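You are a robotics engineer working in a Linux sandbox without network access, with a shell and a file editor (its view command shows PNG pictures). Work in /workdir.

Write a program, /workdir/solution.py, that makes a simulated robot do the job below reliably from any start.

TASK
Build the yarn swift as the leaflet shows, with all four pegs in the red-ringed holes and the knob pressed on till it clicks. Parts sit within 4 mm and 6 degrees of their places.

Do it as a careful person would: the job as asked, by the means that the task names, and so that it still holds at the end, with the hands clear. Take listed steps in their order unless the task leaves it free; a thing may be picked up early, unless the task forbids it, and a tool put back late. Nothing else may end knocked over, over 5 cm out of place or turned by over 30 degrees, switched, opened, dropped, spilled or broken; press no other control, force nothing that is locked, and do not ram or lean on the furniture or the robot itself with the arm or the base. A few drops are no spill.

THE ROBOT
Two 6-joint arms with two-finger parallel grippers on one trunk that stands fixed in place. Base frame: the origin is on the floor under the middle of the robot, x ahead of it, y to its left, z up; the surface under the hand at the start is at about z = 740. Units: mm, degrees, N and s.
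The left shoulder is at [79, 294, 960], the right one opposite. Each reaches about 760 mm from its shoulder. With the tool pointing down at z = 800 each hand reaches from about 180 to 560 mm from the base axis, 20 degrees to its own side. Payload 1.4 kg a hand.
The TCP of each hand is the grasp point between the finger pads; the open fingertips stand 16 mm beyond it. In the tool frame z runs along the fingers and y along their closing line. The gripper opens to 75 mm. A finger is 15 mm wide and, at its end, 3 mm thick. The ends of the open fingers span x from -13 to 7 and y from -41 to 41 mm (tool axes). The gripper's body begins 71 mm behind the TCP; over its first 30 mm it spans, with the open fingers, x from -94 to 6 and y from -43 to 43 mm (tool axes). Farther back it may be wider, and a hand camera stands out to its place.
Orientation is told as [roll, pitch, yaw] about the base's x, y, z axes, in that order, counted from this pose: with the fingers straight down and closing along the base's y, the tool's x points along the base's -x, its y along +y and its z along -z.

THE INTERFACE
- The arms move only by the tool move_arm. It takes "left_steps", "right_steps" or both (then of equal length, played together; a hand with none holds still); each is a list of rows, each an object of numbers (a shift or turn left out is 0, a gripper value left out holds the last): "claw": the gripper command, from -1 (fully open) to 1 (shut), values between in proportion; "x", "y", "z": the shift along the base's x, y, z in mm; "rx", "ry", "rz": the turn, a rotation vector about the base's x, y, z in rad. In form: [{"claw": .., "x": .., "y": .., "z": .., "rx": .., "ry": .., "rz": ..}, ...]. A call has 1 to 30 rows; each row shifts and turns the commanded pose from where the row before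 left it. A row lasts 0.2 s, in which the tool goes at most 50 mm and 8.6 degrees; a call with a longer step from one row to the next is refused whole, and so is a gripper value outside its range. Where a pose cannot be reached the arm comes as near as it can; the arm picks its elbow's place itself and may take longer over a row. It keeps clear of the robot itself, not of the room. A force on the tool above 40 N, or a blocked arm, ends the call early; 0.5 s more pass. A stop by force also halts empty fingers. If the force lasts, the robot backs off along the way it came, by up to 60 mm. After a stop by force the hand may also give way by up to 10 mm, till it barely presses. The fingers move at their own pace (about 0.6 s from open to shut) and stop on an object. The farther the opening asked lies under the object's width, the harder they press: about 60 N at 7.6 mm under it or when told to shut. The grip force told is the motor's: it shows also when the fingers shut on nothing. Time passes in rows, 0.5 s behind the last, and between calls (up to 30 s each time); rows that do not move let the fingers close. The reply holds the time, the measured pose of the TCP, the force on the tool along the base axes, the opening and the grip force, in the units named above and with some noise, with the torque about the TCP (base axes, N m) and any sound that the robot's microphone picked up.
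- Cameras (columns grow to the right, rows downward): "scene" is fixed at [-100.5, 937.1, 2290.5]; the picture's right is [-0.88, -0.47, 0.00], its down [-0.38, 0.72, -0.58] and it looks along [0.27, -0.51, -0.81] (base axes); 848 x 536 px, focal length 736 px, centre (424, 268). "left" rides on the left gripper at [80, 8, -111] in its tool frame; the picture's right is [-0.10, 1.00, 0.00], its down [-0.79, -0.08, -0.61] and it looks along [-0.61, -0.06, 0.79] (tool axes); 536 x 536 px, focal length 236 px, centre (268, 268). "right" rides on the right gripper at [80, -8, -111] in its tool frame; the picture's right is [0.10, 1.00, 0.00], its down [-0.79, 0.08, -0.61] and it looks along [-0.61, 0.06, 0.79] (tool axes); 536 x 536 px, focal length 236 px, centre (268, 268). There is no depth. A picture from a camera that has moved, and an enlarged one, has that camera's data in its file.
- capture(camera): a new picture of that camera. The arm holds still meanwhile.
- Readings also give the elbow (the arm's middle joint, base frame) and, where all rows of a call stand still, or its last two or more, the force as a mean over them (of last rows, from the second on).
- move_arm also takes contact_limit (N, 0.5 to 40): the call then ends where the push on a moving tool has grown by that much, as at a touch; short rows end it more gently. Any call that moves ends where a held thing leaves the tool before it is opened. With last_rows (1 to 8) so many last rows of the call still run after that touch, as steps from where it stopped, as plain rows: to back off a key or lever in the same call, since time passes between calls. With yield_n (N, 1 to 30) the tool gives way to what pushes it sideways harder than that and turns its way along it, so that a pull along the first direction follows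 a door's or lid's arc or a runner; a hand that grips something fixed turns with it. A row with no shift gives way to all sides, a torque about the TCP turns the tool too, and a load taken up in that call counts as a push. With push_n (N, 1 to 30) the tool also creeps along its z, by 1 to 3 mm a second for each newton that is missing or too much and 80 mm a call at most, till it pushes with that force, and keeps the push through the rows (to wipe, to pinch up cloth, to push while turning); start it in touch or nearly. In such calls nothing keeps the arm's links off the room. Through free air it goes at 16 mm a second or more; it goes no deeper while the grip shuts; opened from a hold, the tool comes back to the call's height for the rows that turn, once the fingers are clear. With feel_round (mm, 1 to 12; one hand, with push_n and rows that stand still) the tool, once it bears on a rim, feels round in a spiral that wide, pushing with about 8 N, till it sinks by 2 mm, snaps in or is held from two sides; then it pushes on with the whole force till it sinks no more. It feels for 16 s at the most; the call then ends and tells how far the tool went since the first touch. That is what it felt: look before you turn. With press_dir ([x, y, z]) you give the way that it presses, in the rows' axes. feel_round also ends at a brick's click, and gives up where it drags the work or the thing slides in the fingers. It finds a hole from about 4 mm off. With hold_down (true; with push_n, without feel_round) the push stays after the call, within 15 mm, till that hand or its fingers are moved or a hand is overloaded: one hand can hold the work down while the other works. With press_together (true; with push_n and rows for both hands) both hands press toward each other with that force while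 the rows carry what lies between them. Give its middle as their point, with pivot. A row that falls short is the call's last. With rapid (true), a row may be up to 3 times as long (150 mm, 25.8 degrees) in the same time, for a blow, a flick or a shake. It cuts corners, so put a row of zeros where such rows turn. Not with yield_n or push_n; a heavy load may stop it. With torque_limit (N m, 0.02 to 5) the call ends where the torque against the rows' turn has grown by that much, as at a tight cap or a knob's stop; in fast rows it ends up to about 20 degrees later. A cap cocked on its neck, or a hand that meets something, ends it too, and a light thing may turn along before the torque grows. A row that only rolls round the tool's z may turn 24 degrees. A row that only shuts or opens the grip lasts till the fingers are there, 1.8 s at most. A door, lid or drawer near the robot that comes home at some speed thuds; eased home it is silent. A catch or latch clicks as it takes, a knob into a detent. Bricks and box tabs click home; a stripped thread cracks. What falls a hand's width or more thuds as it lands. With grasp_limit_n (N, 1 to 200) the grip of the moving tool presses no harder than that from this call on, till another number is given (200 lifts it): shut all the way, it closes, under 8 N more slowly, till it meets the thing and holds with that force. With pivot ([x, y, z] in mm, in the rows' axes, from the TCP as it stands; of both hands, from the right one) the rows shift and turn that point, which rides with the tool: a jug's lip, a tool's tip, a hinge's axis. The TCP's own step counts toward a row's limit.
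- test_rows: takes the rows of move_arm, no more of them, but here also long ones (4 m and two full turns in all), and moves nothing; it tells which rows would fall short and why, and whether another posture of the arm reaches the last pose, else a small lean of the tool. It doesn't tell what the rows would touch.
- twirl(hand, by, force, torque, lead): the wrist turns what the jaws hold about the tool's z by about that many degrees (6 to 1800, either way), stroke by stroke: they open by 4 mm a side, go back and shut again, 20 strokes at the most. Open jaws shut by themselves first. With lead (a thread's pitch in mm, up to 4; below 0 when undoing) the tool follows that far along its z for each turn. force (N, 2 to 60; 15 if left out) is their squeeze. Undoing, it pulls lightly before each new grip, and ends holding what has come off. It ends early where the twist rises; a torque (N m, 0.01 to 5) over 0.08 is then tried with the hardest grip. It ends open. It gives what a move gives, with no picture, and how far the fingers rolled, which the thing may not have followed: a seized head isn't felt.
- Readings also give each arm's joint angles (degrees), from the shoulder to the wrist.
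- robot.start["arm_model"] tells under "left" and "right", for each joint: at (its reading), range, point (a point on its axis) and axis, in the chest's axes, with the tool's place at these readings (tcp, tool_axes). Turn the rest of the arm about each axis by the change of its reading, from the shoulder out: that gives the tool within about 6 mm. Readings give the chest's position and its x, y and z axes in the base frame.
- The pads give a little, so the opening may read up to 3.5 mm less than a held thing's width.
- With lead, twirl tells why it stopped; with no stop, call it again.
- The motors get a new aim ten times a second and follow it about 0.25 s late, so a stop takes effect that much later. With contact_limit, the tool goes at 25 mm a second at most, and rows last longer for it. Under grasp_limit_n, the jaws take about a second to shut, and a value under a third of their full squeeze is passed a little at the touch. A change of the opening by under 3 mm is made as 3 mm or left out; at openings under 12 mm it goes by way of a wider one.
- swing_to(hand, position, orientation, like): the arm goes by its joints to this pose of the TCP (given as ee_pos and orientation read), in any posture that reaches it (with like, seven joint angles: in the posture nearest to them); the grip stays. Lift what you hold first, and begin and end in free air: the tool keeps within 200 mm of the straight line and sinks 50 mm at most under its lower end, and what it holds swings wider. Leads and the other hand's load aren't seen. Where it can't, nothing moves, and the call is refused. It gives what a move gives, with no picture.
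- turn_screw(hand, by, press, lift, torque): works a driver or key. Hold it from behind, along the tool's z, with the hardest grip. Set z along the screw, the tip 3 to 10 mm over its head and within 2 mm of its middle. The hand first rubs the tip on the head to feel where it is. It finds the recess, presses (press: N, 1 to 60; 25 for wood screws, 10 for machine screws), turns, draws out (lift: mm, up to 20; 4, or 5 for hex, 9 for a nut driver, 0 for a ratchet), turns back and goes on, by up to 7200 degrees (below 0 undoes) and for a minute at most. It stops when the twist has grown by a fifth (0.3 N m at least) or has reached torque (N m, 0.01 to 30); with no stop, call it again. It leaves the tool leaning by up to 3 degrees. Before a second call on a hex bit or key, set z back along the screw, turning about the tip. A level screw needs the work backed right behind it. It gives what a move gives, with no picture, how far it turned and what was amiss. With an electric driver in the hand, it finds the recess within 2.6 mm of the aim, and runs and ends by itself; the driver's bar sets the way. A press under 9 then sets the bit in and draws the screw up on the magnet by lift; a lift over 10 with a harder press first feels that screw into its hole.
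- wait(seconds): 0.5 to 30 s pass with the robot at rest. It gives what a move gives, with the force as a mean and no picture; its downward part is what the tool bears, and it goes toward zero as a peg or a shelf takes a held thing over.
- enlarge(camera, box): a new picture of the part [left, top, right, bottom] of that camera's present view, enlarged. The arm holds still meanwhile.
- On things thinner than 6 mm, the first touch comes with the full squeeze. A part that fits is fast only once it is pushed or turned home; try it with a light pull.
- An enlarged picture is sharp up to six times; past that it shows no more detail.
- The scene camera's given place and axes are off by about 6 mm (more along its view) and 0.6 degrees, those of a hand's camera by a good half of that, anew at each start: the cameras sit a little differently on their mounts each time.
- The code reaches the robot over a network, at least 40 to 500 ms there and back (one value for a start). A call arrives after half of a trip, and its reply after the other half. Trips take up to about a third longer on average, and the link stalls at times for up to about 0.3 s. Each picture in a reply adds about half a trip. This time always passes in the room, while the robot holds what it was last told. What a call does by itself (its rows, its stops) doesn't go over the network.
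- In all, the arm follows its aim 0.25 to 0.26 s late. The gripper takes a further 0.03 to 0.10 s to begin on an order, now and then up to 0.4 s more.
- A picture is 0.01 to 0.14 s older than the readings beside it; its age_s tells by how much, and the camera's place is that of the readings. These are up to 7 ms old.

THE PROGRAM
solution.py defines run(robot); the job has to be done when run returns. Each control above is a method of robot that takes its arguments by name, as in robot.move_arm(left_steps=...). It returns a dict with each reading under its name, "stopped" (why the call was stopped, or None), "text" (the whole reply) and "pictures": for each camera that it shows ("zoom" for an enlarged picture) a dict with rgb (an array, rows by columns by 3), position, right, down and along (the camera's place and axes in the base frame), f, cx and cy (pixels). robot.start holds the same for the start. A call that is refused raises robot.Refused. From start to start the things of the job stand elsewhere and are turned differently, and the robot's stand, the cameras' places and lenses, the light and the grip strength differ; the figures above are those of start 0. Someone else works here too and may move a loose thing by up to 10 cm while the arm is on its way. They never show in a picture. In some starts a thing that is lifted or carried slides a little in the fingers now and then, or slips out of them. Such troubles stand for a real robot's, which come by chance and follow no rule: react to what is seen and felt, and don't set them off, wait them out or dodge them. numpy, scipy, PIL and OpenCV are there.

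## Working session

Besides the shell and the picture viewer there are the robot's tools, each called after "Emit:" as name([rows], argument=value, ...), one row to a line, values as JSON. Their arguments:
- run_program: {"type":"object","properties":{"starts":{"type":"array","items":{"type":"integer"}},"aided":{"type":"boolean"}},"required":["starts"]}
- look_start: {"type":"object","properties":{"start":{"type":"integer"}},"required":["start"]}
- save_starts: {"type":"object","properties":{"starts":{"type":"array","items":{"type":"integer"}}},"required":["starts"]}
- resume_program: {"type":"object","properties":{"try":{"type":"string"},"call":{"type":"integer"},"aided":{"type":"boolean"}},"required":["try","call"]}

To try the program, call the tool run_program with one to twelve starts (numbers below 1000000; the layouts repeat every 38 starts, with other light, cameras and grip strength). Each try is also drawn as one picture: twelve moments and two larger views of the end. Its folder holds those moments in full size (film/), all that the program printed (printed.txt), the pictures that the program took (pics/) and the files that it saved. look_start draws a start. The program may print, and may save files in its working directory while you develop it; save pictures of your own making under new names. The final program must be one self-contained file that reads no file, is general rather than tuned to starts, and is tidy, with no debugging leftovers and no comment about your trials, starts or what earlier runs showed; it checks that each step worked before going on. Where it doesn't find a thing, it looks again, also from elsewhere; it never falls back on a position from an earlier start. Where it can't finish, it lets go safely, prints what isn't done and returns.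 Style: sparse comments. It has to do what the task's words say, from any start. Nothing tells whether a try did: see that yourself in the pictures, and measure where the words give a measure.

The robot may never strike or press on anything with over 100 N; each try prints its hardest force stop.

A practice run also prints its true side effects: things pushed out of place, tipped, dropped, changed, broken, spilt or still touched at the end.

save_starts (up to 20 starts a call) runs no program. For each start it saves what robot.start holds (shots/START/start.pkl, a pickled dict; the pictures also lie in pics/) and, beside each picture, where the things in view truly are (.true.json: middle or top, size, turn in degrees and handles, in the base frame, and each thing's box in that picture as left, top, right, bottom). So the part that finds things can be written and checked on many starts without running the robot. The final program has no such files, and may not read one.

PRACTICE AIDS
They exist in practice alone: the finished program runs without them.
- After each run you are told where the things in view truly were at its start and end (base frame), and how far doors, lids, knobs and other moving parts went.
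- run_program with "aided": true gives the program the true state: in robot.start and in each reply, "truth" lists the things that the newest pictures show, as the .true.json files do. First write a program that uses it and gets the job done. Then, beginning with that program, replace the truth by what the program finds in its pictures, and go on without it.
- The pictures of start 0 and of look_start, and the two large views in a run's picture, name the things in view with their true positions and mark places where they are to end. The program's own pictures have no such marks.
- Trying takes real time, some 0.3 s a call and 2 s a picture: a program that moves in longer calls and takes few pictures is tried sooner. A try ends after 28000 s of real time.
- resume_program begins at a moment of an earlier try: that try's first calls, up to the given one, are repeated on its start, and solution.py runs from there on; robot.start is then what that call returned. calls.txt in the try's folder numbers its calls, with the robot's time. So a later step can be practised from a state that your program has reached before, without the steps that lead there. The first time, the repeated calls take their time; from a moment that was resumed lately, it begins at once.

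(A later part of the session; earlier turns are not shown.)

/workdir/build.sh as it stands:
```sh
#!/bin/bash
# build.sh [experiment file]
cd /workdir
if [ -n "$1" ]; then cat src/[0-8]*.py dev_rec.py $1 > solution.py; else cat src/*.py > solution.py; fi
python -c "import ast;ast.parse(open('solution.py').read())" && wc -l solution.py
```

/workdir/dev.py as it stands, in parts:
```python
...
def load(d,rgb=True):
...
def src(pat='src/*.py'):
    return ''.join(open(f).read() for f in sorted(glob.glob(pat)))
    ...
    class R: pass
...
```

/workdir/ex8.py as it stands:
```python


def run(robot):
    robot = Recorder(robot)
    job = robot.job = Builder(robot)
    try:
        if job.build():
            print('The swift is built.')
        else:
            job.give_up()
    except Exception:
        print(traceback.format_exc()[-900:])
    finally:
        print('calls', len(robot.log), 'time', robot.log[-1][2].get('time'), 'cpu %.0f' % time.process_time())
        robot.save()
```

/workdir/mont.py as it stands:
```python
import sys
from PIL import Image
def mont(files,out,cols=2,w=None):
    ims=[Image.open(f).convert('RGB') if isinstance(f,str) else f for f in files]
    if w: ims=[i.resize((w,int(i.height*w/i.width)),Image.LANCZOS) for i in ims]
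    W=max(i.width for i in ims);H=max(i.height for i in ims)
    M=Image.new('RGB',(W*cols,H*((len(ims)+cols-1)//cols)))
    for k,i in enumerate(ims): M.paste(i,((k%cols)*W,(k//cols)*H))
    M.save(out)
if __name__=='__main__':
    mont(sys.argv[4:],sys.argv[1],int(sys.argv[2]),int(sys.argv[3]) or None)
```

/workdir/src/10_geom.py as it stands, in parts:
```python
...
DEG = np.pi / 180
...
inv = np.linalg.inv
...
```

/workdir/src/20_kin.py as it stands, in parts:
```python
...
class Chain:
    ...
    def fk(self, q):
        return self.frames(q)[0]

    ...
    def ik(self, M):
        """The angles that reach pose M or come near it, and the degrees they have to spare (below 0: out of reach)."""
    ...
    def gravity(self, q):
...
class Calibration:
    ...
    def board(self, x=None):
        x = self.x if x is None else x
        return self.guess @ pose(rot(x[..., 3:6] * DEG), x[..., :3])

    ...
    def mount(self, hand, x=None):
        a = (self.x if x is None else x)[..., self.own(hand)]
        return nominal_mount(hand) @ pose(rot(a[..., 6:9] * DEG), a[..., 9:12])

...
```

```bash
cd /workdir && ./build.sh ex8.py && cat > t56.py <<'EOF'
import pickle,numpy as np
np.set_printoptions(precision=1,suppress=True,linewidth=170)
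for s in range(26):
    d=pickle.load(open(f'shots/{s}/start.pkl','rb'))
    print(s,np.array(d['left_joint angles']),np.array(d['right_joint angles']),np.array(d['right_ee_pos']),np.array(d['chest position']), np.array(d['arm_model']['right']['range'])[4])
EOF
python t56.py; ls runs/020_start17 runs/020_start17/pics
```

```text
2091 solution.py
0 [16.7 13.9  0.  91.4 74.2 89.5 16.5] [-30.5   6.2   0.  101.1  72.9  90.2 -30.1] [ 274.  -452.1  966.7] [ -0.   0. 960.] [-88.  88.]
1 [43.  14.3  0.  90.7 74.4 90.4 42.5] [16.5 13.8  0.  91.7 74.4 89.5 16.3] [ 337.3 -203.6  968.4] [  0.2  -0.2 959.9] [-88.  88.]
2 [47.2 22.8  0.  79.7 77.4 89.5 46.4] [-12.6  13.4   0.   92.   74.3  90.5 -13.5] [ 342.1 -375.2  968.9] [  0.    0.  960.1] [-88.  88.]
3 [33.7 20.   0.  83.3 76.2 89.4 33.1] [-35.4   5.4   0.  102.1  72.4  90.6 -35. ] [ 256.9 -472.8  966.4] [ -0.1  -0.  959.9] [-88.  88.]
4 [40.1  8.5  0.  90.  80.9 90.3 39.7] [-39.2   5.2   0.   91.2  83.6  90.4 -38.6] [ 243.  -486.4 1015.2] [ -0.1   0.  960. ] [-88.  88.]
5 [-16.8   7.1   0.  100.4  73.5  90.6 -16.4] [ 1.1 13.3  0.  92.5 74.  89.3  1. ] [ 349.2 -291.8  967.4] [  0.1  -0.  960.1] [-88.  88.]
6 [ 6.4 16.1  0.  88.5 75.1 90.5  6.3] [-23.6   6.6   0.   92.2  81.6  90.2 -23.2] [ 291.  -419.9 1003.6] [  0.1  -0.1 960. ] [-88.  88.]
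7 [-21.3   6.6   0.  100.6  73.4  90.2 -20.7] [ 7.8  2.5  0.  94.  83.1 90.5  7.5] [ 296.9 -263.4 1014.4] [  0.2  -0.  959.9] [-88.  88.]
8 [25.4  5.9  0.  91.8 82.1 90.5 24.9] [-23.2   6.5   0.  101.6  72.9  90.6 -22.7] [ 288.7 -418.1  963.9] [  0.1  -0.  960. ] [-88.  88.]
9 [12.5  8.2  0.  98.4 74.3 89.7 12.3] [-23.5   6.2   0.  101.3  73.4  90.2 -23. ] [ 287.7 -418.3  966.4] [ -0.    0.1 960.1] [-88.  88.]
10 [39.8  7.9  0.  89.2 82.7 90.6 39.3] [14.3 10.7  0.  95.5 73.4 90.6 14. ] [ 329.3 -221.9  967.7] [  0.   -0.1 960.1] [-88.  88.]
11 [32.3 17.3  0.  87.  75.2 89.3 31.6] [29.6 12.5  0.  93.  74.  90.6 28.9] [ 304.6 -138.3  969.1] [ -0.    0.1 960. ] [-88.  88.]
12 [40.5  9.3  0.  87.2 82.9 90.  39.9] [-39.3   4.7   0.  103.   72.4  90.  -38.8] [ 242.4 -485.2  965.6] [ -0.   -0.1 959.9] [-88.  88.]
13 [46.1 20.3  0.  82.7 76.4 90.4 45.6] [  8.8   3.5   0.  103.7  72.7  89.3   8.6] [ 300.5 -254.   968. ] [  0.1   0.1 960. ] [-88.  88.]
14 [30.4 14.2  0.  91.3 74.5 89.3 29.7] [-37.4   5.9   0.   88.4  85.6  90.8 -36.8] [ 250.1 -481.1 1024.2] [  0.1  -0.2 960.1] [-88.  88.]
15 [47.  22.2  0.  80.1 77.  90.6 46.3] [10.3  5.5  0.  95.4 78.9 89.5 10. ] [ 308.8 -245.7  995.1] [  0.1  -0.1 959.9] [-88.  88.]
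16 [28.8 12.3  0.  82.3 85.  89.9 28.4] [-28.5   6.4   0.  101.2  73.4  90.3 -28.1] [ 276.5 -442.   966.1] [  0.1   0.1 960.2] [-88.  88.]
17 [47.  21.9  0.  80.4 77.2 90.5 46.4] [-49.9   4.1   0.   91.9  81.3  89.9 -49.7] [ 209.3 -529.7 1016. ] [ -0.   -0.2 960. ] [-88.  88.]
18 [-34.9   4.8   0.   92.9  82.2  90.7 -34.4] [-31.3   5.9   0.  100.7  73.4  90.5 -30.8] [ 271.1 -456.3  969.6] [ -0.1  -0.2 960. ] [-88.  88.]
19 [-31.    5.8   0.  101.8  73.2  90.3 -30.7] [-35.5   6.2   0.   86.4  86.9  90.2 -34.9] [ 258.3 -473.  1030.8] [  0.   0. 960.] [-88.  88.]
20 [18.7 16.7  0.  87.6 75.1 90.7 18.3] [-32.2   6.    0.   96.4  77.5  90.2 -31.7] [ 269.4 -459.9  988.2] [ -0.   0. 960.] [-88.  88.]
21 [25.6  6.7  0.  93.8 79.4 89.3 25.3] [-31.5   5.8   0.   89.1  85.   90.7 -31.1] [ 267.7 -456.1 1021.6] [ -0.    0.  960.1] [-88.  88.]
22 [33.9 20.1  0.  83.3 76.3 90.5 33.4] [-43.4   5.    0.  102.6  72.2  90.6 -42.9] [ 229.9 -503.8  965.9] [  0.1   0.2 960. ] [-88.  88.]
23 [47.3 22.6  0.  79.3 77.3 90.3 46.6] [15.1 11.6  0.  94.5 73.8 90.7 14.7] [ 330.6 -217.6  967.8] [  0.    0.  959.9] [-88.  88.]
24 [-14.4   7.2   0.  100.4  73.4  90.4 -13.9] [-4.7  0.6  0.  96.8 82.3 90.1 -5.8] [ 289.8 -323.7 1011.5] [  0.1   0.  960.1] [-88.  88.]
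25 [-14.1   7.3   0.   99.9  73.8  90.5 -13.6] [-12.3  12.4   0.   93.8  74.   90.  -13.1] [ 336.6 -370.3  967.3] [  0.1  -0.  959.9] [-88.  88.]
runs/020_start17:
calls.txt
film
film.png
pics
printed.txt
solution.py

runs/020_start17/pics:
000_left.json
000_left.png
000_right.json
000_right.png
000_scene.json
000_scene.png
032_scene.json
032_scene.png
```

View /workdir/runs/020_start17/film.png

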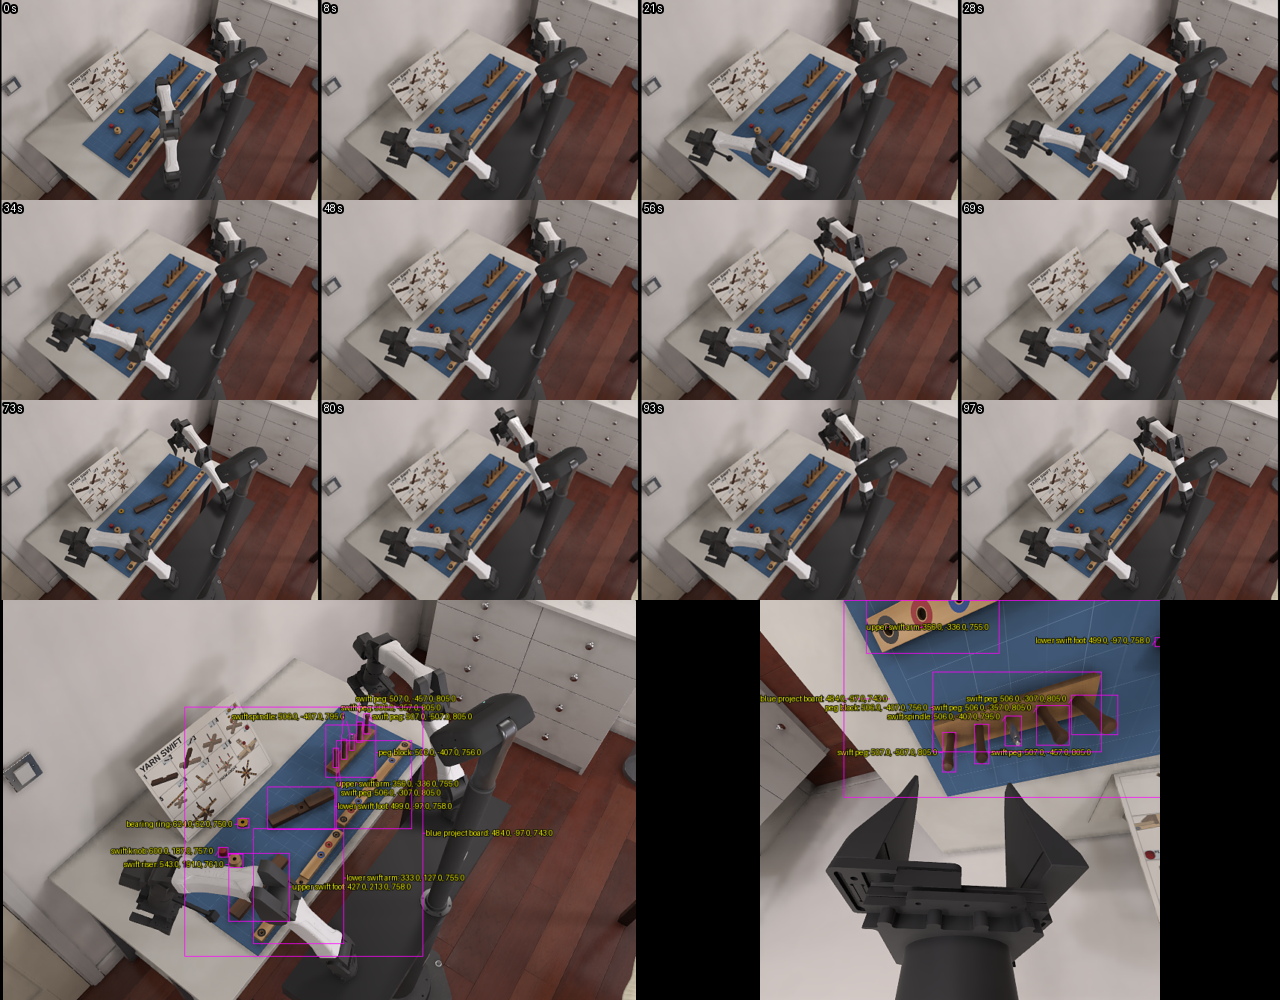

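```bash
cd /workdir && cat > t57.py <<'EOF'
from dev import *
import glob
np.set_printoptions(precision=2,suppress=True,linewidth=170)
for r in ['018_start17','017_start17','017_start4','016_start23','018_start10','018_start12']:
    log,notes=load('runs/'+r)
    x=[n for n in notes if 'state' in n][-1]['state'][2]
    print(r,'L off',x[6:12],'flex',x[18:24][1:4],'| R off',x[36:42],'flex',x[48:54][1:4])
EOF
python t57.py; cat runs/020_start17/calls.txt | sed -n 18,32p | cut -c1-220
```

```text
018_start17 L off [ 2.77 -0.31  0.31  1.9   0.32 -3.03] flex [ 0.05 -0.04  0.26] | R off [-3.46  0.39 -0.99  9.21 -2.28 -2.  ] flex [0.04 0.25 0.9 ]
017_start17 L off [ 3.22 -0.22  0.26  1.54  0.44 -3.07] flex [ 0.08 -0.01  0.08] | R off [-3.53  0.23  1.9   7.7  -2.33 -1.62] flex [-0.01  0.15  0.71]
017_start4 L off [ 0.44  0.44  0.04  1.93 -0.76  0.93] flex [0.04 0.02 0.35] | R off [-0.2   0.33 -0.07  3.68  1.87  0.84] flex [0.06 0.02 0.36]
016_start23 L off [-1.15  0.22  0.82  3.09  1.8  -1.78] flex [ 0.06 -0.03  0.48] | R off [ 2.63  0.43  0.13 -1.67  1.04 -0.75] flex [ 0.05 -0.    0.2 ]
018_start10 L off [-0.58 -0.08  1.26 -0.33 -1.63  1.23] flex [ 0.07 -0.09  0.5 ] | R off [-0.57  0.16 -0.02  1.1  -0.52  4.66] flex [0.05 0.01 0.31]
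018_start12 L off [-1.16  0.36  0.52  3.47 -0.76 -1.21] flex [0.05 0.02 0.28] | R off [0.95 0.01 0.16 1.35 0.16 2.35] flex [ 0.08 -0.03  0.29]
18 62.8 s move_arm
19 65.7 s move_arm
20 69.5 s move_arm
21 72.4 s move_arm
22 72.8 s capture
23 76.8 s move_arm
24 79.7 s move_arm
25 83.4 s move_arm
26 86.4 s move_arm
27 90.1 s move_arm
28 93.0 s move_arm
29 97.1 s move_arm
```

View /workdir/runs/020_start17/pics/032_scene.png

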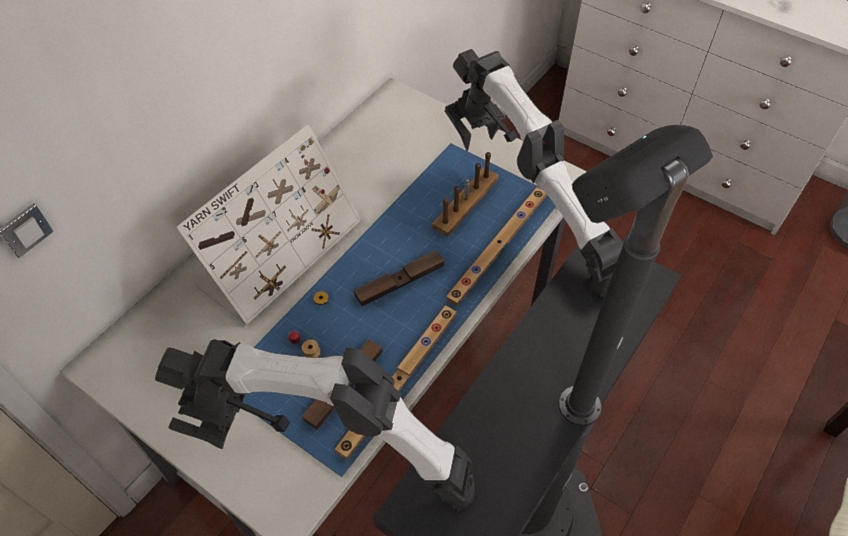

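```bash
cd /workdir && cat dev.py && cat > t58.py <<'EOF'
from dev import *
G={};exec(src(),G);DEG=G['DEG'];inv=np.linalg.inv
np.set_printoptions(precision=1,suppress=True,linewidth=170)
def data(r,h):
    log,notes=load('runs/'+r)
    st=[n for n in notes if 'state' in n][-1]['state']
    cal=G['Calibration']({k:G['Chain'](log[0][2],k) for k in ('left','right')},st[1]);cal.x=st[2]
    first=max(n['call'] for n in notes if n['tag']=='middle')
    out={}
    for n in notes:
        if 'view' in n and n['view'][2] is not None and n['call']>first:
            c=n['view'][0]
            if c is None or log[c][1].get('camera')!=h: continue
            q=np.array(log[c][2][h+'_joint angles'])[[0,1,3,4,5,6]] if h+'_joint angles' in log[c][2] else n['state'][3][h][0]/DEG
            link=cal.chains[h].ik(cal.board()@n['view'][1]@inv(cal.mount(h)))[0]/DEG
            out[c]=(q,link,cal.chains[h].gravity(q*DEG))
    return out
if __name__=='__main__':
    last=None
    for c,(q,link,g) in data(sys.argv[1],sys.argv[2]).items():
        if last is None or np.abs(q-last).max()>4: print(c,q,link-q,'link4 %.1f'%link[3],g[1:4]);last=q
EOF
python t58.py 018_start17 right
```

```text
import glob,pickle,os,re,json,time,sys
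import numpy as np, cv2
from PIL import Image
from mont import mont
np.set_printoptions(precision=2,suppress=True,linewidth=170)
def load(d,rgb=True):
    log,notes=pickle.load(open(d+'/rec.pkl','rb'))
    files=sorted(glob.glob(d+'/pics/*.png'),key=lambda f:int(os.path.basename(f).split('_')[0]))
    files=[f for f in files if not os.path.basename(f).startswith('000_')]
    k=0
    for i,(n,a,r) in enumerate(log):
        for c,p in r.get('pictures',{}).items():
            if i==0: p['file']=f'{d}/pics/000_{c}.png'
            else: p['file']=files[k];k+=1
    return log,notes
def pic(log,i,c=None):
    ps=log[i][2]['pictures'];p=dict(ps[c] if c else list(ps.values())[0])
    p['rgb']=np.array(Image.open(p['file']).convert('RGB'));return p
def src(pat='src/*.py'):
    return ''.join(open(f).read() for f in sorted(glob.glob(pat)))
def draw(f,k=0,s=2,pad=30,size=None):
    m=f.marks[k];v=m['view'];uv=v.project(m['X']@f.M[:3,:3].T+f.M[:3,3])
    lo=np.maximum(uv.min(0)-pad,0).astype(int);hi=np.minimum(uv.max(0)+pad,v.size).astype(int)
    if size: s=size/(hi-lo).max()
    im=cv2.resize(v.rgb[lo[1]:hi[1],lo[0]:hi[0]],None,fx=s,fy=s,interpolation=cv2.INTER_CUBIC)
    for p,w in zip((uv-lo)*s-.5,m['weight']): cv2.circle(im,tuple(int(x) for x in p*16),16,(0,255,0) if w>.5 else (255,0,255),-1,cv2.LINE_AA,4)
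    return Image.fromarray(im)
def show(log,notes,calls,out='pics/a.png',cols=3,size=500,tag=None,crop=False):
    ims=[]
    for c in calls:
        im=pic(log,c)['rgb'];s=size/im.shape[1];lo=np.zeros(2)
        ms=[n['marks'] for n in notes if 'marks' in n and n['marks'][0]==c and (tag is None or tag in n['tag'])]
        if crop and ms:
            uv=ms[0][1];mid=(uv.min(0)+uv.max(0))/2;h=np.ptp(uv,axis=0).max()/2+15;lo=np.maximum(mid-h,0).astype(int);im=im[lo[1]:lo[1]+int(2*h),lo[0]:lo[0]+int(2*h)];s=size/max(im.shape[:2])
        im=cv2.resize(im,None,fx=s,fy=s,interpolation=cv2.INTER_CUBIC)
        for _,uv,w in ms:
            for p,k in zip((uv-lo)*s-.5,w): cv2.circle(im,tuple(int(x) for x in p*16),14,(0,255,0) if k>.5 else (255,0,255),-1,cv2.LINE_AA,4)
        cv2.putText(im,str(c),(4,18),0,.6,(255,255,0),2);ims.append(Image.fromarray(im))
    mont(ims,out,cols)
def restore(G,d,call,log=None,notes=None):
    """job as at the last note before this call, arms read at the call"""
    if log is None: log,notes=load('runs/'+d)
    class R: pass
    r=R();r.start=log[0][2];j=G['Builder'](r);n=[n for n in notes if n['call']<call and 'state' in n][-1]
    j.things=dict(n['things']);j.done,j.rig.cal.guess,j.rig.cal.x,arms=n['state']
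    for h,a in j.rig.arms.items():
        a.q,a.aim,e,a.eye,a.holds,a.grip=arms[h][:6];a.bias,a.stick=e[:6],e[6:]
        for i in range(max(n['call']-8,0),call+1):
            if h+'_ee_pos' in log[i][2]: a.read(log[i][2])
    return j
def survey(G,d):
    """survey views (recentred by truth), true things, and the shift used"""
    log,notes=load('runs/'+d);views=[]
    k=[i for i,n in enumerate(notes) if n['tag']=='truth'][0]
    a,b=notes[k-1]['state'],notes[k]['state']
    B0=a[1]@G['pose'](G['rot'](a[2][3:6]*np.pi/180),a[2][:3]);mid=(np.linalg.inv(B0)@b[1])[:3,3]
    fin=[n for n in notes if n['tag']=='fingers']
    j=restore(G,d,notes[k]['call']+1,log,notes)
    for n in notes[:k]:
        if n['tag']=='survey' and n['view'][2] is not None:
            c,C,info,_=n['view'];p=pic(log,c);h=list(log[c][2]['pictures'])[0]
            v=G['View'](p,G['shifted'](C,-mid),h);v.info=info;arm=j.rig.arms[h];arm.opening=75;v.screens=arm.screens(v.C);views.append(v)
    j.things=dict(notes[k]['things'])
    return j,views,mid
23 [ 30.8  51.2  66.2  42.6  84.5 -33.8] [-3.6  0.9  0.3 10.1 -2.2 -2. ] link4 52.7 [12.4  5.8  0.6]
26 [ 31.1  55.2  68.7  35.8  85.1 -33.7] [-3.8  0.6  0.3 10.4 -2.2 -2.2] link4 46.1 [12.5  5.6  0.6]
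36 [ 34.4  52.8  66.8  38.3  88.4 -14.3] [-3.8  1.   0.2 10.3 -2.4 -2.2] link4 48.5 [12.5  5.8  0.7]
83 [-14.1  46.5  61.7  62.3  92.5   2.2] [-3.2  0.5  0.9  9.6 -1.7 -1.6] link4 71.9 [11.7  5.6  0.3]
86 [-14.   50.2  66.7  53.1  92.1   2.1] [-3.3  0.5  0.4 10.2 -1.6 -1.7] link4 63.2 [12.   5.5  0.3]
93 [ 37.   51.1  56.5  64.2  92.3 -41.7] [-3.4  0.7  1.   9.3 -2.3 -2.1] link4 73.5 [12.2  5.6  0.3]
99 [ 36.8  53.5  57.4  58.6  93.1 -41.7] [-3.3  0.7  1.4  9.2 -2.4 -2.1] link4 67.8 [12.4  5.6  0.4]
107 [ 36.5  51.8  51.5  66.3  92.8 -41.8] [-3.3  0.3  2.1  8.8 -2.3 -2. ] link4 75.1 [12.3  5.7  0.4]
183 [ 64.4  63.8  41.3  52.4  85.6 -25.8] [-3.6  0.4  1.6  9.6 -2.5 -2. ] link4 62.0 [13.6  6.   0.7]
187 [ 64.3  67.8  43.9  47.3  86.6 -25.8] [-3.5  0.4  1.2  9.8 -2.6 -2.1] link4 57.0 [13.7  5.9  0.6]
194 [ 36.7  45.6  56.7  61.7  82.7 -56.6] [-3.3  0.8  1.   9.5 -2.3 -2. ] link4 71.2 [11.9  5.8  0.5]
196 [ 36.9  47.1  60.3  55.8  82.6 -56.3] [-3.6  0.6  0.9  9.7 -2.2 -2. ] link4 65.5 [12.   5.9  0.5]
212 [ 37.   46.7  64.2  51.6  82.2 -56.3] [-3.6  1.   0.4  9.9 -2.4 -2. ] link4 61.5 [12.   5.8  0.6]
231 [ 36.9  46.5  63.6  55.6  82.4 -55.9] [-3.4  1.1  0.6  9.7 -2.3 -2. ] link4 65.3 [11.9  5.8  0.5]
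249 [-21.1  15.7  87.1  67.7  92.6  -6. ] [-3.   1.4 -0.7  9.9 -1.7 -1.4] link4 77.7 [7.9 5.6 0.3]
251 [-10.9  34.3  58.1  64.9  87.5 -22. ] [-3.2  1.1 -0.1 10.2 -1.6 -1.7] link4 75.1 [10.7  5.9  0.7]
253 [28.9 32.5 61.1 63.8 92.9  7.3] [-3.8  1.1  0.5  9.8 -2.5 -2.1] link4 73.6 [10.4  5.9  0.7]
255 [-41.3   9.5  93.2  67.1  91.7  -8. ] [ 74.4  11.4 -12.6  12.2  -1.8  -4. ] link4 79.3 [7.1 5.7 0.3]
259 [ 37.   45.2  64.5  53.9  82.  -56.8] [-3.5  0.9  0.4  9.9 -2.2 -2. ] link4 63.9 [11.8  5.8  0.5]
262 [ 37.2  47.6  68.   48.1  81.9 -56.7] [-3.7  0.8  0.3 10.2 -2.1 -2.1] link4 58.3 [12.   5.7  0.5]
269 [ 36.8  46.3  54.2  63.4  82.2 -56.3] [-3.4  0.4  1.5  9.3 -2.4 -1.9] link4 72.6 [11.9  5.8  0.5]
271 [ 36.7  48.   59.4  56.5  82.1 -56.3] [-3.2  0.6  0.9  9.6 -2.3 -2. ] link4 66.1 [12.1  5.8  0.5]
286 [ 36.8  47.3  65.3  50.4  82.3 -56.3] [-3.4  1.   0.7  9.6 -2.5 -2. ] link4 60.0 [12.   5.8  0.5]
294 [ 36.7  47.   61.7  55.2  82.2 -56.3] [-3.3  1.   0.7  9.7 -2.3 -1.9] link4 64.8 [12.   5.8  0.5]
300 [-15.7  11.7 133.2  21.6 103.2  75.2] [-3.   1.2 -0.3 10.  -2.  -1.7] link4 31.6 [6.2 4.5 0.5]
303 [-15.6  17.8 136.2  13.3 103.7  75.3] [-3.2  0.8 -0.6 10.4 -2.1 -1.8] link4 23.8 [6.4 3.8 0.4]
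310 [30.4 49.4 50.5 59.3 96.8 26. ] [-3.7 -0.2  3.   8.7 -2.4 -2.2] link4 68.0 [12.3  5.9  0.6]
312 [30.6 51.  57.5 49.9 97.2 26.2] [-3.9  0.2  1.6  9.4 -2.6 -2.3] link4 59.3 [12.5  6.   0.7]
330 [31.2 47.6 66.4 41.9 99.  26.8] [-3.9  0.9  0.6  9.9 -2.8 -2.3] link4 51.8 [12.2  6.   0.7]
332 [30.4 55.  55.1 51.7 96.2 26.3] [-3.6 -0.1  2.2  9.1 -2.1 -2.3] link4 60.8 [12.8  5.9  0.6]
336 [30.5 53.6 50.3 58.5 96.5 26.3] [-3.7 -0.4  2.8  8.8 -2.4 -2.2] link4 67.3 [12.6  5.9  0.6]
340 [  9.7  26.8  89.2  48.9 127.4  84.2] [-3.4  0.9  0.1  9.7 -2.6 -2.2] link4 58.7 [9.5 5.7 0.5]
343 [  9.3  33.6  97.7  34.7 128.   84.4] [-3.4  0.6 -0.1 10.  -2.6 -2.4] link4 44.7 [9.8 5.2 0.5]
350 [26.4 51.4 46.1 35.8 96.3  6.7] [-3.6 -1.3  4.8  8.2 -2.4 -1.9] link4 44.0 [13.1  6.5  1.2]
381 [24.4 54.4 41.7 38.2 85.6 -5.7] [-3.5 -2.8  9.3  5.8 -2.3 -1.9] link4 44.0 [13.3  6.5  1.2]
383 [24.6 55.  44.9 33.7 85.9 -7.1] [-3.6 -2.4  7.1  6.9 -2.5 -2. ] link4 40.6 [13.4  6.5  1.2]
412 [26.4 54.1 41.8 38.  95.9  6.7] [-3.5 -2.6  8.4  6.5 -2.4 -1.9] link4 44.5 [13.3  6.5  1.2]
414 [26.6 54.  46.3 33.1 95.7  6.7] [-3.7 -1.6  5.8  7.5 -2.4 -2. ] link4 40.6 [13.4  6.6  1.2]
446 [24.4 51.7 46.8 34.9 85.2 -5.8] [-3.5 -1.6  5.3  7.8 -2.3 -1.9] link4 42.7 [13.1  6.5  1.2]
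455 [24.5 52.4 49.2 30.8 85.5 -7.2] [-3.5 -1.   4.2  8.4 -2.3 -1.9] link4 39.2 [13.2  6.6  1.3]
490 [-21.   15.9  82.9  72.6  92.8  -6.4] [-3.1  1.7 -1.  10.1 -1.7 -1.5] link4 82.7 [7.9 5.6 0.3]
492 [-11.2  35.1  53.2  69.2  87.5 -22.3] [-3.2  0.9  0.5 10.  -1.5 -1.6] link4 79.2 [10.7  5.8  0.7]
494 [29.  34.2 54.1 69.4 93.2  7.1] [-3.8  0.6  1.5  9.1 -2.5 -2.2] link4 78.6 [10.5  5.8  0.7]
496 [-41.5   9.5  89.5  70.6  91.9  -8. ] [ 74.6  11.8 -13.5  13.6  -1.8  -3.5] link4 84.1 [7.  5.7 0.4]
500 [ -5.8  11.4 114.1   8.8  97.1   8.9] [-3.3  1.6 -0.8 10.5 -2.1 -2. ] link4 19.2 [7.8 6.2 1.2]
504 [ -5.4  19.2 123.7  -8.8  97.6   9. ] [-3.6  1.2 -1.  10.9 -2.3 -2.1] link4 2.0 [8.1 5.4 1.2]
511 [47.3 36.8 71.2 24.8 90.  -0.6] [-3.8  1.1 -0.1 10.6 -2.8 -2. ] link4 35.4 [11.6  6.6  1.3]
513 [47.5 36.6 76.9 19.4 90.4 -1. ] [-3.9  1.2  0.2 10.2 -3.1 -1.9] link4 29.6 [11.5  6.5  1.2]
523 [47.4 35.7 81.  14.8 90.3 -1. ] [-3.8  1.2  0.  10.5 -3.  -1.9] link4 25.3 [11.4  6.5  1.3]
531 [47.  35.4 66.6 30.5 90.1 -1.1] [-3.5  1.3  0.  10.6 -2.8 -1.8] link4 41.1 [11.5  6.6  1.3]
535 [-17.   49.8  51.   69.5  92.6 -30.8] [-2.7 -0.9  3.9  7.9 -1.6 -1.4] link4 77.5 [12.1  5.6  0.3]
538 [-17.5  53.9  61.8  55.8  92.2 -31.1] [-2.6  0.2  1.3  9.4 -1.6 -1.4] link4 65.2 [12.3  5.5  0.3]
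550 [ 15.   40.1  62.6  67.9  92.3 -19.1] [-3.5  1.1  0.4  9.6 -2.  -1.9] link4 77.5 [11.1  5.6  0.3]
552 [ 14.7  39.1  67.3  62.6  92.  -18.9] [-3.2  1.3  0.3  9.6 -2.  -2. ] link4 72.2 [11.   5.7  0.4]
560 [ 14.4  38.8  71.3  59.2  92.3 -17.3] [-3.2  1.2 -0.1 10.1 -2.1 -2. ] link4 69.3 [10.9  5.7  0.4]
564 [ 14.6  38.5  56.4  73.5  92.5 -17.4] [-3.4  0.7  0.8  9.2 -2.1 -1.9] link4 82.7 [10.9  5.6  0.4]
568 [-23.6  52.8  43.9  67.2  93.  -22.7] [-2.7 -3.2  8.2  5.8 -1.6 -1.4] link4 72.9 [12.5  5.8  0.5]
588 [-21.5  16.2  82.2  71.7  92.2  -6.2] [-3.1  1.4 -0.8 10.1 -1.5 -1.4] link4 81.8 [8.  5.6 0.3]
590 [-10.9  36.8  49.5  70.9  87.2 -21.9] [-3.2  0.2  1.9  9.1 -1.6 -1.7] link4 80.1 [10.8  5.8  0.7]
592 [29.  34.3 55.4 69.1 93.2  7.1] [-3.8  0.7  1.4  9.  -2.5 -2.2] link4 78.0 [10.5  5.8  0.7]
594 [-41.4  10.1  89.   70.6  91.9  -8.1] [ 74.6  11.2 -13.   13.7  -1.7  -3.5] link4 84.3 [7.1 5.7 0.4]
598 [-22.6  54.5  43.4  66.7  92.7 -36.8] [-2.9 -3.5  9.2  5.3 -1.6 -1.4] link4 72.1 [12.6  5.8  0.5]
617 [-20.7  14.8  80.1  71.8  93.7  -6.7] [-3.1  1.4 -0.7 10.  -1.7 -1.5] link4 81.8 [7.8 5.7 0.4]
619 [-11.3  35.3  51.   69.   88.5 -21.6] [-3.2  0.7  0.9  9.6 -1.6 -1.7] link4 78.7 [10.7  5.8  0.7]
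621 [29.  34.8 52.6 71.1 95.2  6.7] [-3.8  0.6  1.6  9.1 -2.5 -2.1] link4 80.2 [10.6  5.8  0.7]
623 [-40.4  10.4  87.4  71.1  92.5  -7.1] [ 73.   10.3 -12.2  14.1  -1.9  -4.8] link4 85.2 [7.2 5.7 0.4]
627 [-23.3  53.   43.9  67.4  92.3 -37. ] [-2.7 -3.2  8.4  5.7 -1.5 -1.3] link4 73.1 [12.5  5.8  0.5]
647 [-20.8  16.1  82.   72.   92.2  -5.9] [-3.1  1.6 -0.9 10.1 -1.8 -1.4] link4 82.1 [8.  5.6 0.3]
649 [-11.   35.7  51.5  69.7  87.6 -21.6] [-3.2  0.6  1.   9.7 -1.7 -1.7] link4 79.4 [10.7  5.8  0.7]
651 [28.8 34.5 55.4 69.  93.   7.1] [-3.8  0.7  1.4  9.2 -2.5 -2.2] link4 78.3 [10.6  5.8  0.6]
653 [-41.4  10.   89.7  70.6  92.   -7.9] [ 74.5  11.5 -12.9  13.   -2.   -3.8] link4 83.5 [7.1 5.6 0.3]
657 [-22.6  54.6  43.2  66.4  92.4 -36.7] [-2.9 -3.6  9.4  5.3 -1.6 -1.4] link4 71.7 [12.7  5.8  0.5]
677 [-21.2  15.5  82.6  71.6  92.4  -6.2] [-3.1  1.5 -0.8 10.  -1.6 -1.4] link4 81.6 [7.9 5.6 0.4]
679 [-10.8  35.6  51.4  69.8  87.4 -21.9] [-3.2  0.8  0.7  9.8 -1.6 -1.7] link4 79.6 [10.7  5.8  0.7]
681 [29.  34.  55.9 68.6 93.3  7.1] [-3.8  0.9  1.   9.5 -2.6 -2.2] link4 78.1 [10.5  5.8  0.7]
683 [-41.5   9.8  89.3  70.9  92.1  -7.6] [ 74.7  11.2 -11.8  12.2  -1.8  -4. ] link4 83.1 [7.1 5.6 0.3]
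687 [-22.6  55.   42.3  65.6  92.9 -36.5] [-2.9 -4.8 10.5  4.1 -1.6 -1.4] link4 69.7 [12.7  5.8  0.5]
707 [-20.8  14.6  81.1  72.4  93.5  -7. ] [-3.1  1.4 -0.6  9.8 -1.6 -1.5] link4 82.3 [7.8 5.7 0.4]
709 [-11.2  35.5  50.5  70.2  88.3 -21.7] [-3.2  0.7  0.9  9.5 -1.7 -1.7] link4 79.7 [10.7  5.8  0.7]
711 [29.  35.  53.1 69.9 95.   6.9] [-3.8  0.5  1.7  9.1 -2.6 -2.2] link4 79.0 [10.6  5.8  0.7]
713 [-40.9  10.   87.9  71.8  92.4  -7.1] [ 73.8  11.1 -12.1  12.   -1.8  -4.6] link4 83.8 [7.1 5.6 0.3]
717 [-23.1  55.4  40.9  64.8  92.2 -36.8] [-2.7 -5.3 12.2  3.6 -1.5 -1.4] link4 68.4 [12.8  5.9  0.6]
737 [-21.1  15.4  82.3  72.2  92.2  -6.2] [-3.1  1.4 -0.7 10.  -1.8 -1.4] link4 82.2 [7.9 5.6 0.3]
739 [-10.9  35.8  51.2  70.2  87.4 -21.6] [-3.2  0.5  1.2  9.4 -1.7 -1.7] link4 79.7 [10.7  5.8  0.7]
741 [29.  34.8 55.  69.3 93.1  7.2] [-3.8  0.8  1.2  9.4 -2.6 -2.2] link4 78.7 [10.6  5.8  0.6]
743 [-41.7   9.9  90.1  70.6  92.   -8.2] [ 75.2  12.1 -13.6  13.2  -2.   -3.2] link4 83.9 [7.1 5.6 0.3]
747 [-22.6  55.1  41.5  64.9  92.5 -36.8] [-2.9 -6.1 11.6  3.  -1.6 -1.4] link4 67.9 [12.8  5.9  0.6]
```

```bash
cd /workdir && cat > t59.py <<'EOF'
from dev import *
G={};exec(src(),G);DEG=G['DEG'];inv=np.linalg.inv
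np.set_printoptions(precision=1,suppress=True,linewidth=170)
for r in sorted(glob.glob('runs/01[5-8]_start*'),key=lambda s:(int(s.split('start')[1]),s)):
    s=int(r.split('start')[1])
    log,notes=pickle.load(open(r+'/rec.pkl','rb'))
    st=[n for n in notes if 'state' in n][-1]['state']
    cal=G['Calibration']({k:G['Chain'](log[0][2],k) for k in ('left','right')},st[1]);cal.x=x=st[2]
    tr=json.load(open(glob.glob(f'shots/{s}/pics/*scene.true.json')[0]))
    tr=tr if isinstance(tr,list) else tr.get('things',tr)
    b=[t for t in tr if 'board' in t['name']][0]
    B=cal.board()
    print(r[5:].ljust(12),B[:3,3]-[*b['centre'][:2],746],'%.1f'%(G['yaw_of'](B)-b['yaw']-90),'L',x[6:12],'R',x[36:42])
EOF
python t59.py
```

```text
015_start0   [-3.1 10.7 -2.7] 1.6 L [-2.1  0.5 -0.9  2.2 -1.2  1.8] R [ 1.1 -0.6  0.1 -1.8 -1.1  0.7]
016_start1   [-9.3 -6.4 -5.2] -1.2 L [ 2.2  0.1  0.8 -1.1  2.3 -1.6] R [-1.2  0.8 -0.1  2.3 -0.8 -2.3]
016_start2   [  2.1 -11.3  -4.2] -2.0 L [ 1.7  0.2 -0.2 -4.  -1.2 -2.2] R [-1.8  0.4  0.   0.2  0.8 -0.4]
015_start3   [-2.  10.7 -9.1] 1.5 L [-1.7  0.7  0.3  0.2 -0.9 -3.2] R [ 1.5  0.6 -0.  -2.9 -0.1 -1.9]
017_start4   [-16.1  -6.1  -4.7] -0.3 L [ 0.4  0.4  0.   1.9 -0.8  0.9] R [-0.2  0.3 -0.1  3.7  1.9  0.8]
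016_start5   [-4.8 -9.  -4.9] -1.3 L [ 0.8  0.   0.5 -2.8 -0.8  1.4] R [-1.5  0.5 -0.5  1.6  0.2  0.8]
016_start6   [-10.3   3.5  -5.4] 1.2 L [-1.2  0.1  0.5  1.3 -1.2 -0.8] R [ 0.8 -0.1  0.4 -0.2  0.2  1. ]
017_start6   [-9.8  3.6 -4.4] 1.2 L [-1.2  0.1  0.2  1.3 -1.1 -0.8] R [ 0.7 -0.1  0.3 -0.   0.2  1. ]
015_start7   [ -4.2 -13.4  -7.3] -1.5 L [ 1.4  0.6 -0.1 -2.  -1.1 -0.1] R [-1.3  0.8 -0.3  1.3  0.8 -2.3]
017_start8   [-13.6  -3.1  -1.4] -0.7 L [ 0.3  0.1 -0.4  2.2 -1.  -0.8] R [-1.   0.1 -0.9  4.  -0.5  1.1]
018_start8   [-13.9  -3.3  -1.5] -0.7 L [ 0.3  0.1 -0.2  2.2 -1.1 -0.8] R [-0.9  0.1 -0.8  3.9 -0.4  1.1]
015_start9   [-19.1  23.7  -2.1] 3.6 L [-3.5 -0.5  0.7 -6.1  0.1 -0.2] R [ 4.1 -0.2 -0.7 -1.2  2.2  3.8]
016_start9   [14.1 -9.5 -4.1] -1.1 L [ 1.1 -0.4 -0.  -5.4 -0.  -0.3] R [-0.5  0.3 -0.9 -1.3  2.2  3.9]
018_start10  [-6.9  0.8 -3.2] -0.3 L [-0.6 -0.1  1.3 -0.3 -1.6  1.2] R [-0.6  0.2 -0.   1.1 -0.5  4.7]
017_start11  [-10.9  -3.6  -3. ] -0.1 L [-1.1  0.1  0.6  1.2 -3.2  1.2] R [-0.6 -0.3  0.3  1.2 -0.4 -0.2]
018_start12  [-16.2   5.4  -2.8] 1.0 L [-1.2  0.4  0.5  3.5 -0.8 -1.2] R [0.9 0.  0.2 1.4 0.2 2.4]
017_start13  [-3.9  8.2 -4.2] 1.2 L [-0.5  0.1  0.3  0.7  1.6 -0.7] R [ 0.5  0.1 -0.2 -1.1 -1.5  0.6]
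018_start14  [ -4.9   5.6 -10.7] 1.0 L [-1.4  0.7  0.5  0.3 -0.5  5.8] R [ 1.   0.2  0.6 -2.3  1.1  2.7]
018_start15  [-6.5  7.5 -3.7] 1.3 L [-1.7  0.1  0.4  2.2 -0.5  0.7] R [ 1.  -0.1  0.5 -1.  -1.3 -2.3]
016_start16  [ -4.6 -10.6  -8.6] -1.3 L [ 0.8  0.3  0.3 -1.6 -1.1  1.5] R [-0.7  0.3  0.8  0.9  1.4 -1. ]
017_start17  [-32.2 -18.7  -0.5] -2.9 L [ 3.2 -0.2  0.3  1.5  0.4 -3.1] R [-3.5  0.2  1.9  7.7 -2.3 -1.6]
018_start17  [-29.7 -16.6   2.6] -2.5 L [ 2.8 -0.3  0.3  1.9  0.3 -3. ] R [-3.5  0.4 -1.   9.2 -2.3 -2. ]Traceback (most recent call last):
  File "/workdir/t59.py", line 11, in <module>
    b=[t for t in tr if 'board' in t['name']][0]
      ~~~~~~~~~~~~~~~~~~~~~~~~~~~~~~~~~~~~~~~^^^
IndexError: list index out of range
```

```bash
cd /workdir && cat > t60.py <<'EOF'
from dev import *
G={};exec(src(),G);DEG=G['DEG'];inv=np.linalg.inv
np.set_printoptions(precision=1,suppress=True,linewidth=170)
def board(s):
    for f in glob.glob(f'shots/{s%38}/pics/*.true.json'):
        tr=json.load(open(f));tr=tr if isinstance(tr,list) else tr.get('things',tr)
        for t in tr:
            if 'board' in t['name']: return G['flat'](*t['centre'][:2],746,t['yaw']+90)
def data(r):
    log,notes=pickle.load(open('runs/'+r+'/rec.pkl','rb'))
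    st=[n for n in notes if 'state' in n][-1]['state']
    chains={k:G['Chain'](log[0][2],k) for k in ('left','right')}
    first=max(n['call'] for n in notes if n['tag']=='middle')
    out={'left':{},'right':{}}
    for n in notes:
        if 'view' in n and n['view'][2] is not None and n['call']>first:
            c=n['view'][0]
            if c is None or c!=n['call'] and c!=n['call']-1: continue
            h=log[c][1].get('camera')
            if h not in out or c in out[h]: continue
            a=n['state'][3][h]
            out[h][c]=dict(q=a[0],C=n['view'][1],info=n['view'][2],holds=a[4],tag=n['tag'])
    return chains,out,{h:st[3][h][3] for h in out},st,log
if __name__=='__main__':
    r,h=sys.argv[1:3];chains,out,eye,st,log=data(r);B=board(int(r.split('start')[1]));last=None
    print(eye[h][:3,3])
    for c,d in out[h].items():
        q=d['q']
        if last is None or np.abs(q-last).max()>8*DEG:
            T=B@d['C']@inv(eye[h]);R=chains[h].fk(q);E=inv(R)@T
            link,sp=chains[h].ik(T)
            g=G['gap'](T,R);o=G['unit']((R[:3,3]-chains[h].point[0])*[1,1,0]);F=np.array([o,np.cross([0,0,1],o),[0,0,1]])
            print(c,q/DEG,'pos',F@g[:3],'rot',F@g[3:]/DEG,'link',(link/DEG)[1:4]);last=q
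EOF
python t60.py 018_start17 right | head -44
```

```text
[  81.   -10.3 -112.1]
23 [ 30.8  51.2  66.2  42.6  84.5 -33.8] pos [-15.3 -23.8 -16.7] rot [ 1.5 10.5  1.6] link [61.  50.5 59.5]
36 [ 34.4  52.8  66.8  38.3  88.4 -14.3] pos [-17.1 -26.3 -17.6] rot [ 1.6 10.6  1.7] link [62.1 51.8 54.8]
83 [-14.1  46.5  61.7  62.3  92.5   2.2] pos [-11.2   8.3  -6.6] rot [ 1.9 10.3  1.2] link [57.8 43.6 79.4]
86 [-14.   50.2  66.7  53.1  92.1   2.1] pos [-11.6   7.2  -4.5] rot [ 1.7 10.4  1.2] link [60.6 49.3 70.4]
93 [ 37.   51.1  56.5  64.2  92.3 -41.7] pos [-14.9 -25.6 -10.7] rot [ 1.4 10.6  1.4] link [61.6 39.8 80.8]
183 [ 64.4  63.8  41.3  52.4  85.6 -25.8] pos [-33.2 -38.2 -21.7] rot [ 1.5 11.   1.7] link [71.5 29.8 67.9]
194 [ 36.7  45.6  56.7  61.7  82.7 -56.6] pos [-16.1 -23.9 -18.2] rot [ 1.6 10.5  1.7] link [56.3 40.5 78.4]
201 [ 37.   46.9  63.5  52.2  82.8 -56.2] pos [-17.2 -26.9 -20.1] rot [ 1.6 10.6  1.6] link [56.4 49.6 68. ]
249 [-21.1  15.7  87.1  67.7  92.6  -6. ] pos [-7.1 14.1 -5.4] rot [ 1.8 10.   1.2] link [23.9 78.1 78.5]
251 [-10.9  34.3  58.1  64.9  87.5 -22. ] pos [ -8.1   5.  -17.7] rot [ 1.3 10.4  1.7] link [46.2 40.5 81. ]
253 [28.9 32.5 61.1 63.8 92.9  7.3] pos [-12.9 -20.6 -19.3] rot [ 1.7 10.7  1.6] link [42.3 48.2 77.6]
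255 [37.1 19.6 80.4 69.7 92.2 -9.6] pos [-13.2 -25.2  -9.2] rot [ 1.7 10.4  1.3] link [26.8 73.1 80.2]
259 [ 37.   45.2  64.5  53.9  82.  -56.8] pos [-16.2 -26.3 -17.1] rot [ 1.5 10.4  1.5] link [54.6 50.5 69.8]
269 [ 36.8  46.3  54.2  63.4  82.2 -56.3] pos [-17.  -24.  -18.2] rot [ 1.7 10.4  1.6] link [57.2 37.5 80.4]
276 [ 36.7  46.9  62.4  53.6  82.2 -56.3] pos [-16.8 -23.4 -19.7] rot [ 1.6 10.6  1.8] link [56.7 47.9 69.7]
300 [-15.7  11.7 133.2  21.6 103.2  75.2] pos [ -7.4  14.6 -13.5] rot [ 2.  10.4  1.7] link [ 19.9 124.6  32.4]
303 [-15.6  17.8 136.2  13.3 103.7  75.3] pos [ -6.8  14.3 -10.9] rot [ 2.  10.4  1.6] link [ 25.2 127.   25.6]
310 [30.4 49.4 50.5 59.3 96.8 26. ] pos [-18.6 -22.1 -19.6] rot [ 1.6 10.9  1.7] link [61.7 31.  77.1]
312 [30.6 51.  57.5 49.9 97.2 26.2] pos [-17.5 -23.7 -18. ] rot [ 1.7 10.7  1.7] link [61.8 40.1 66.8]
330 [31.2 47.6 66.4 41.9 99.  26.8] pos [-16.1 -23.6 -20.6] rot [ 1.7 11.   1.8] link [57.2 51.9 57.3]
332 [30.4 55.  55.1 51.7 96.2 26.3] pos [-18.6 -22.5 -14.7] rot [ 1.5 10.6  1.7] link [66.4 36.1 69.7]
340 [  9.7  26.8  89.2  48.9 127.4  84.2] pos [ -4.9  -6.1 -19.8] rot [ 0.4 11.6  1.5] link [35.5 78.2 60.7]
343 [  9.3  33.6  97.7  34.7 128.   84.4] pos [ -4.9  -5.9 -16.5] rot [ 0.4 11.5  1.5] link [41.6 86.2 47.6]
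350 [26.4 51.4 46.1 35.8 96.3  6.7] pos [-13.6 -21.2 -39.5] rot [ 0.2 11.2  2.1] link [62.1 29.8 52.4]
381 [24.4 54.4 41.7 38.2 85.6 -5.7] pos [-19.  -19.6 -45.3] rot [ 0.7 11.2  2.1] link [63.5 29.8 52.7]
412 [26.4 54.1 41.8 38.  95.9  6.7] pos [-18.4 -20.9 -44.7] rot [ 0.3 11.7  2.2] link [63.1 29.8 52.6]
446 [24.4 51.7 46.8 34.9 85.2 -5.8] pos [-14.  -19.8 -38.3] rot [ 0.6 10.6  2.1] link [62.7 29.8 52. ]
490 [-21.   15.9  82.9  72.6  92.8  -6.4] pos [-6.3 13.5 -4.8] rot [ 1.7 10.2  1.2] link [24.5 73.4 83.6]
492 [-11.2  35.1  53.2  69.2  87.5 -22.3] pos [ -9.4   5.  -18.4] rot [ 1.2 10.6  1.5] link [48.1 33.7 86.4]
494 [29.  34.2 54.1 69.4 93.2  7.1] pos [-13.2 -20.5 -20.1] rot [ 1.7 10.6  1.7] link [44.5 40.1 83.6]
496 [37.1 19.9 76.  74.4 92.5 -9.1] pos [-12.8 -25.3  -8.3] rot [ 1.7 10.5  1.3] link [27.4 68.2 85.1]
500 [ -5.8  11.4 114.1   8.8  97.1   8.9] pos [  0.2   2.9 -33.2] rot [ 0.2 10.7  2.2] link [ 20.1 105.2  19.4]
504 [ -5.4  19.2 123.7  -8.8  97.6   9. ] pos [  0.4   1.6 -30.7] rot [ 0.2 10.5  2.2] link [ 27.1 114.    3.3]
511 [47.3 36.8 71.2 24.8 90.  -0.6] pos [-15.1 -31.9 -37.1] rot [ 0.5 10.9  2.2] link [44.2 61.7 38. ]
518 [47.3 35.2 79.1 16.8 90.3 -1. ] pos [-14.2 -30.9 -38.5] rot [ 0.5 10.9  2.3] link [42.1 70.5 29.5]
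531 [47.  35.4 66.6 30.5 90.1 -1.1] pos [-14.7 -28.6 -39.1] rot [ 0.6 11.2  2.4] link [43.1 57.  43.7]
535 [-17.   49.8  51.   69.5  92.6 -30.8] pos [-15.1  11.6 -10.5] rot [ 1.4 10.4  1.5] link [62.6 30.  88. ]
538 [-17.5  53.9  61.8  55.8  92.2 -31.1] pos [-13.   12.8  -6.7] rot [ 1.4 10.4  1.6] link [64.9 43.2 73.7]
550 [ 15.   40.1  62.6  67.9  92.3 -19.1] pos [ -8.9 -12.2  -8.8] rot [ 1.6 10.4  1.3] link [51.2 46.  83.7]
558 [ 14.5  38.4  70.7  59.7  92.  -18.9] pos [ -9.   -9.7 -10.7] rot [ 1.6 10.6  1.6] link [48.5 56.4 74.4]
564 [ 14.6  38.5  56.4  73.5  92.5 -17.4] pos [ -8.2 -10.9 -10. ] rot [ 1.6 10.1  1.4] link [50.5 38.2 89.7]
568 [-23.6  52.8  43.9  67.2  93.  -22.7] pos [-21.4  15.8 -15.6] rot [ 1.3 10.3  1.7] link [62.1 29.8 82.2]
588 [-21.5  16.2  82.2  71.7  92.2  -6.2] pos [-7.6 13.4 -5.5] rot [ 1.6 10.2  1.1] link [24.5 72.9 82.7]
```

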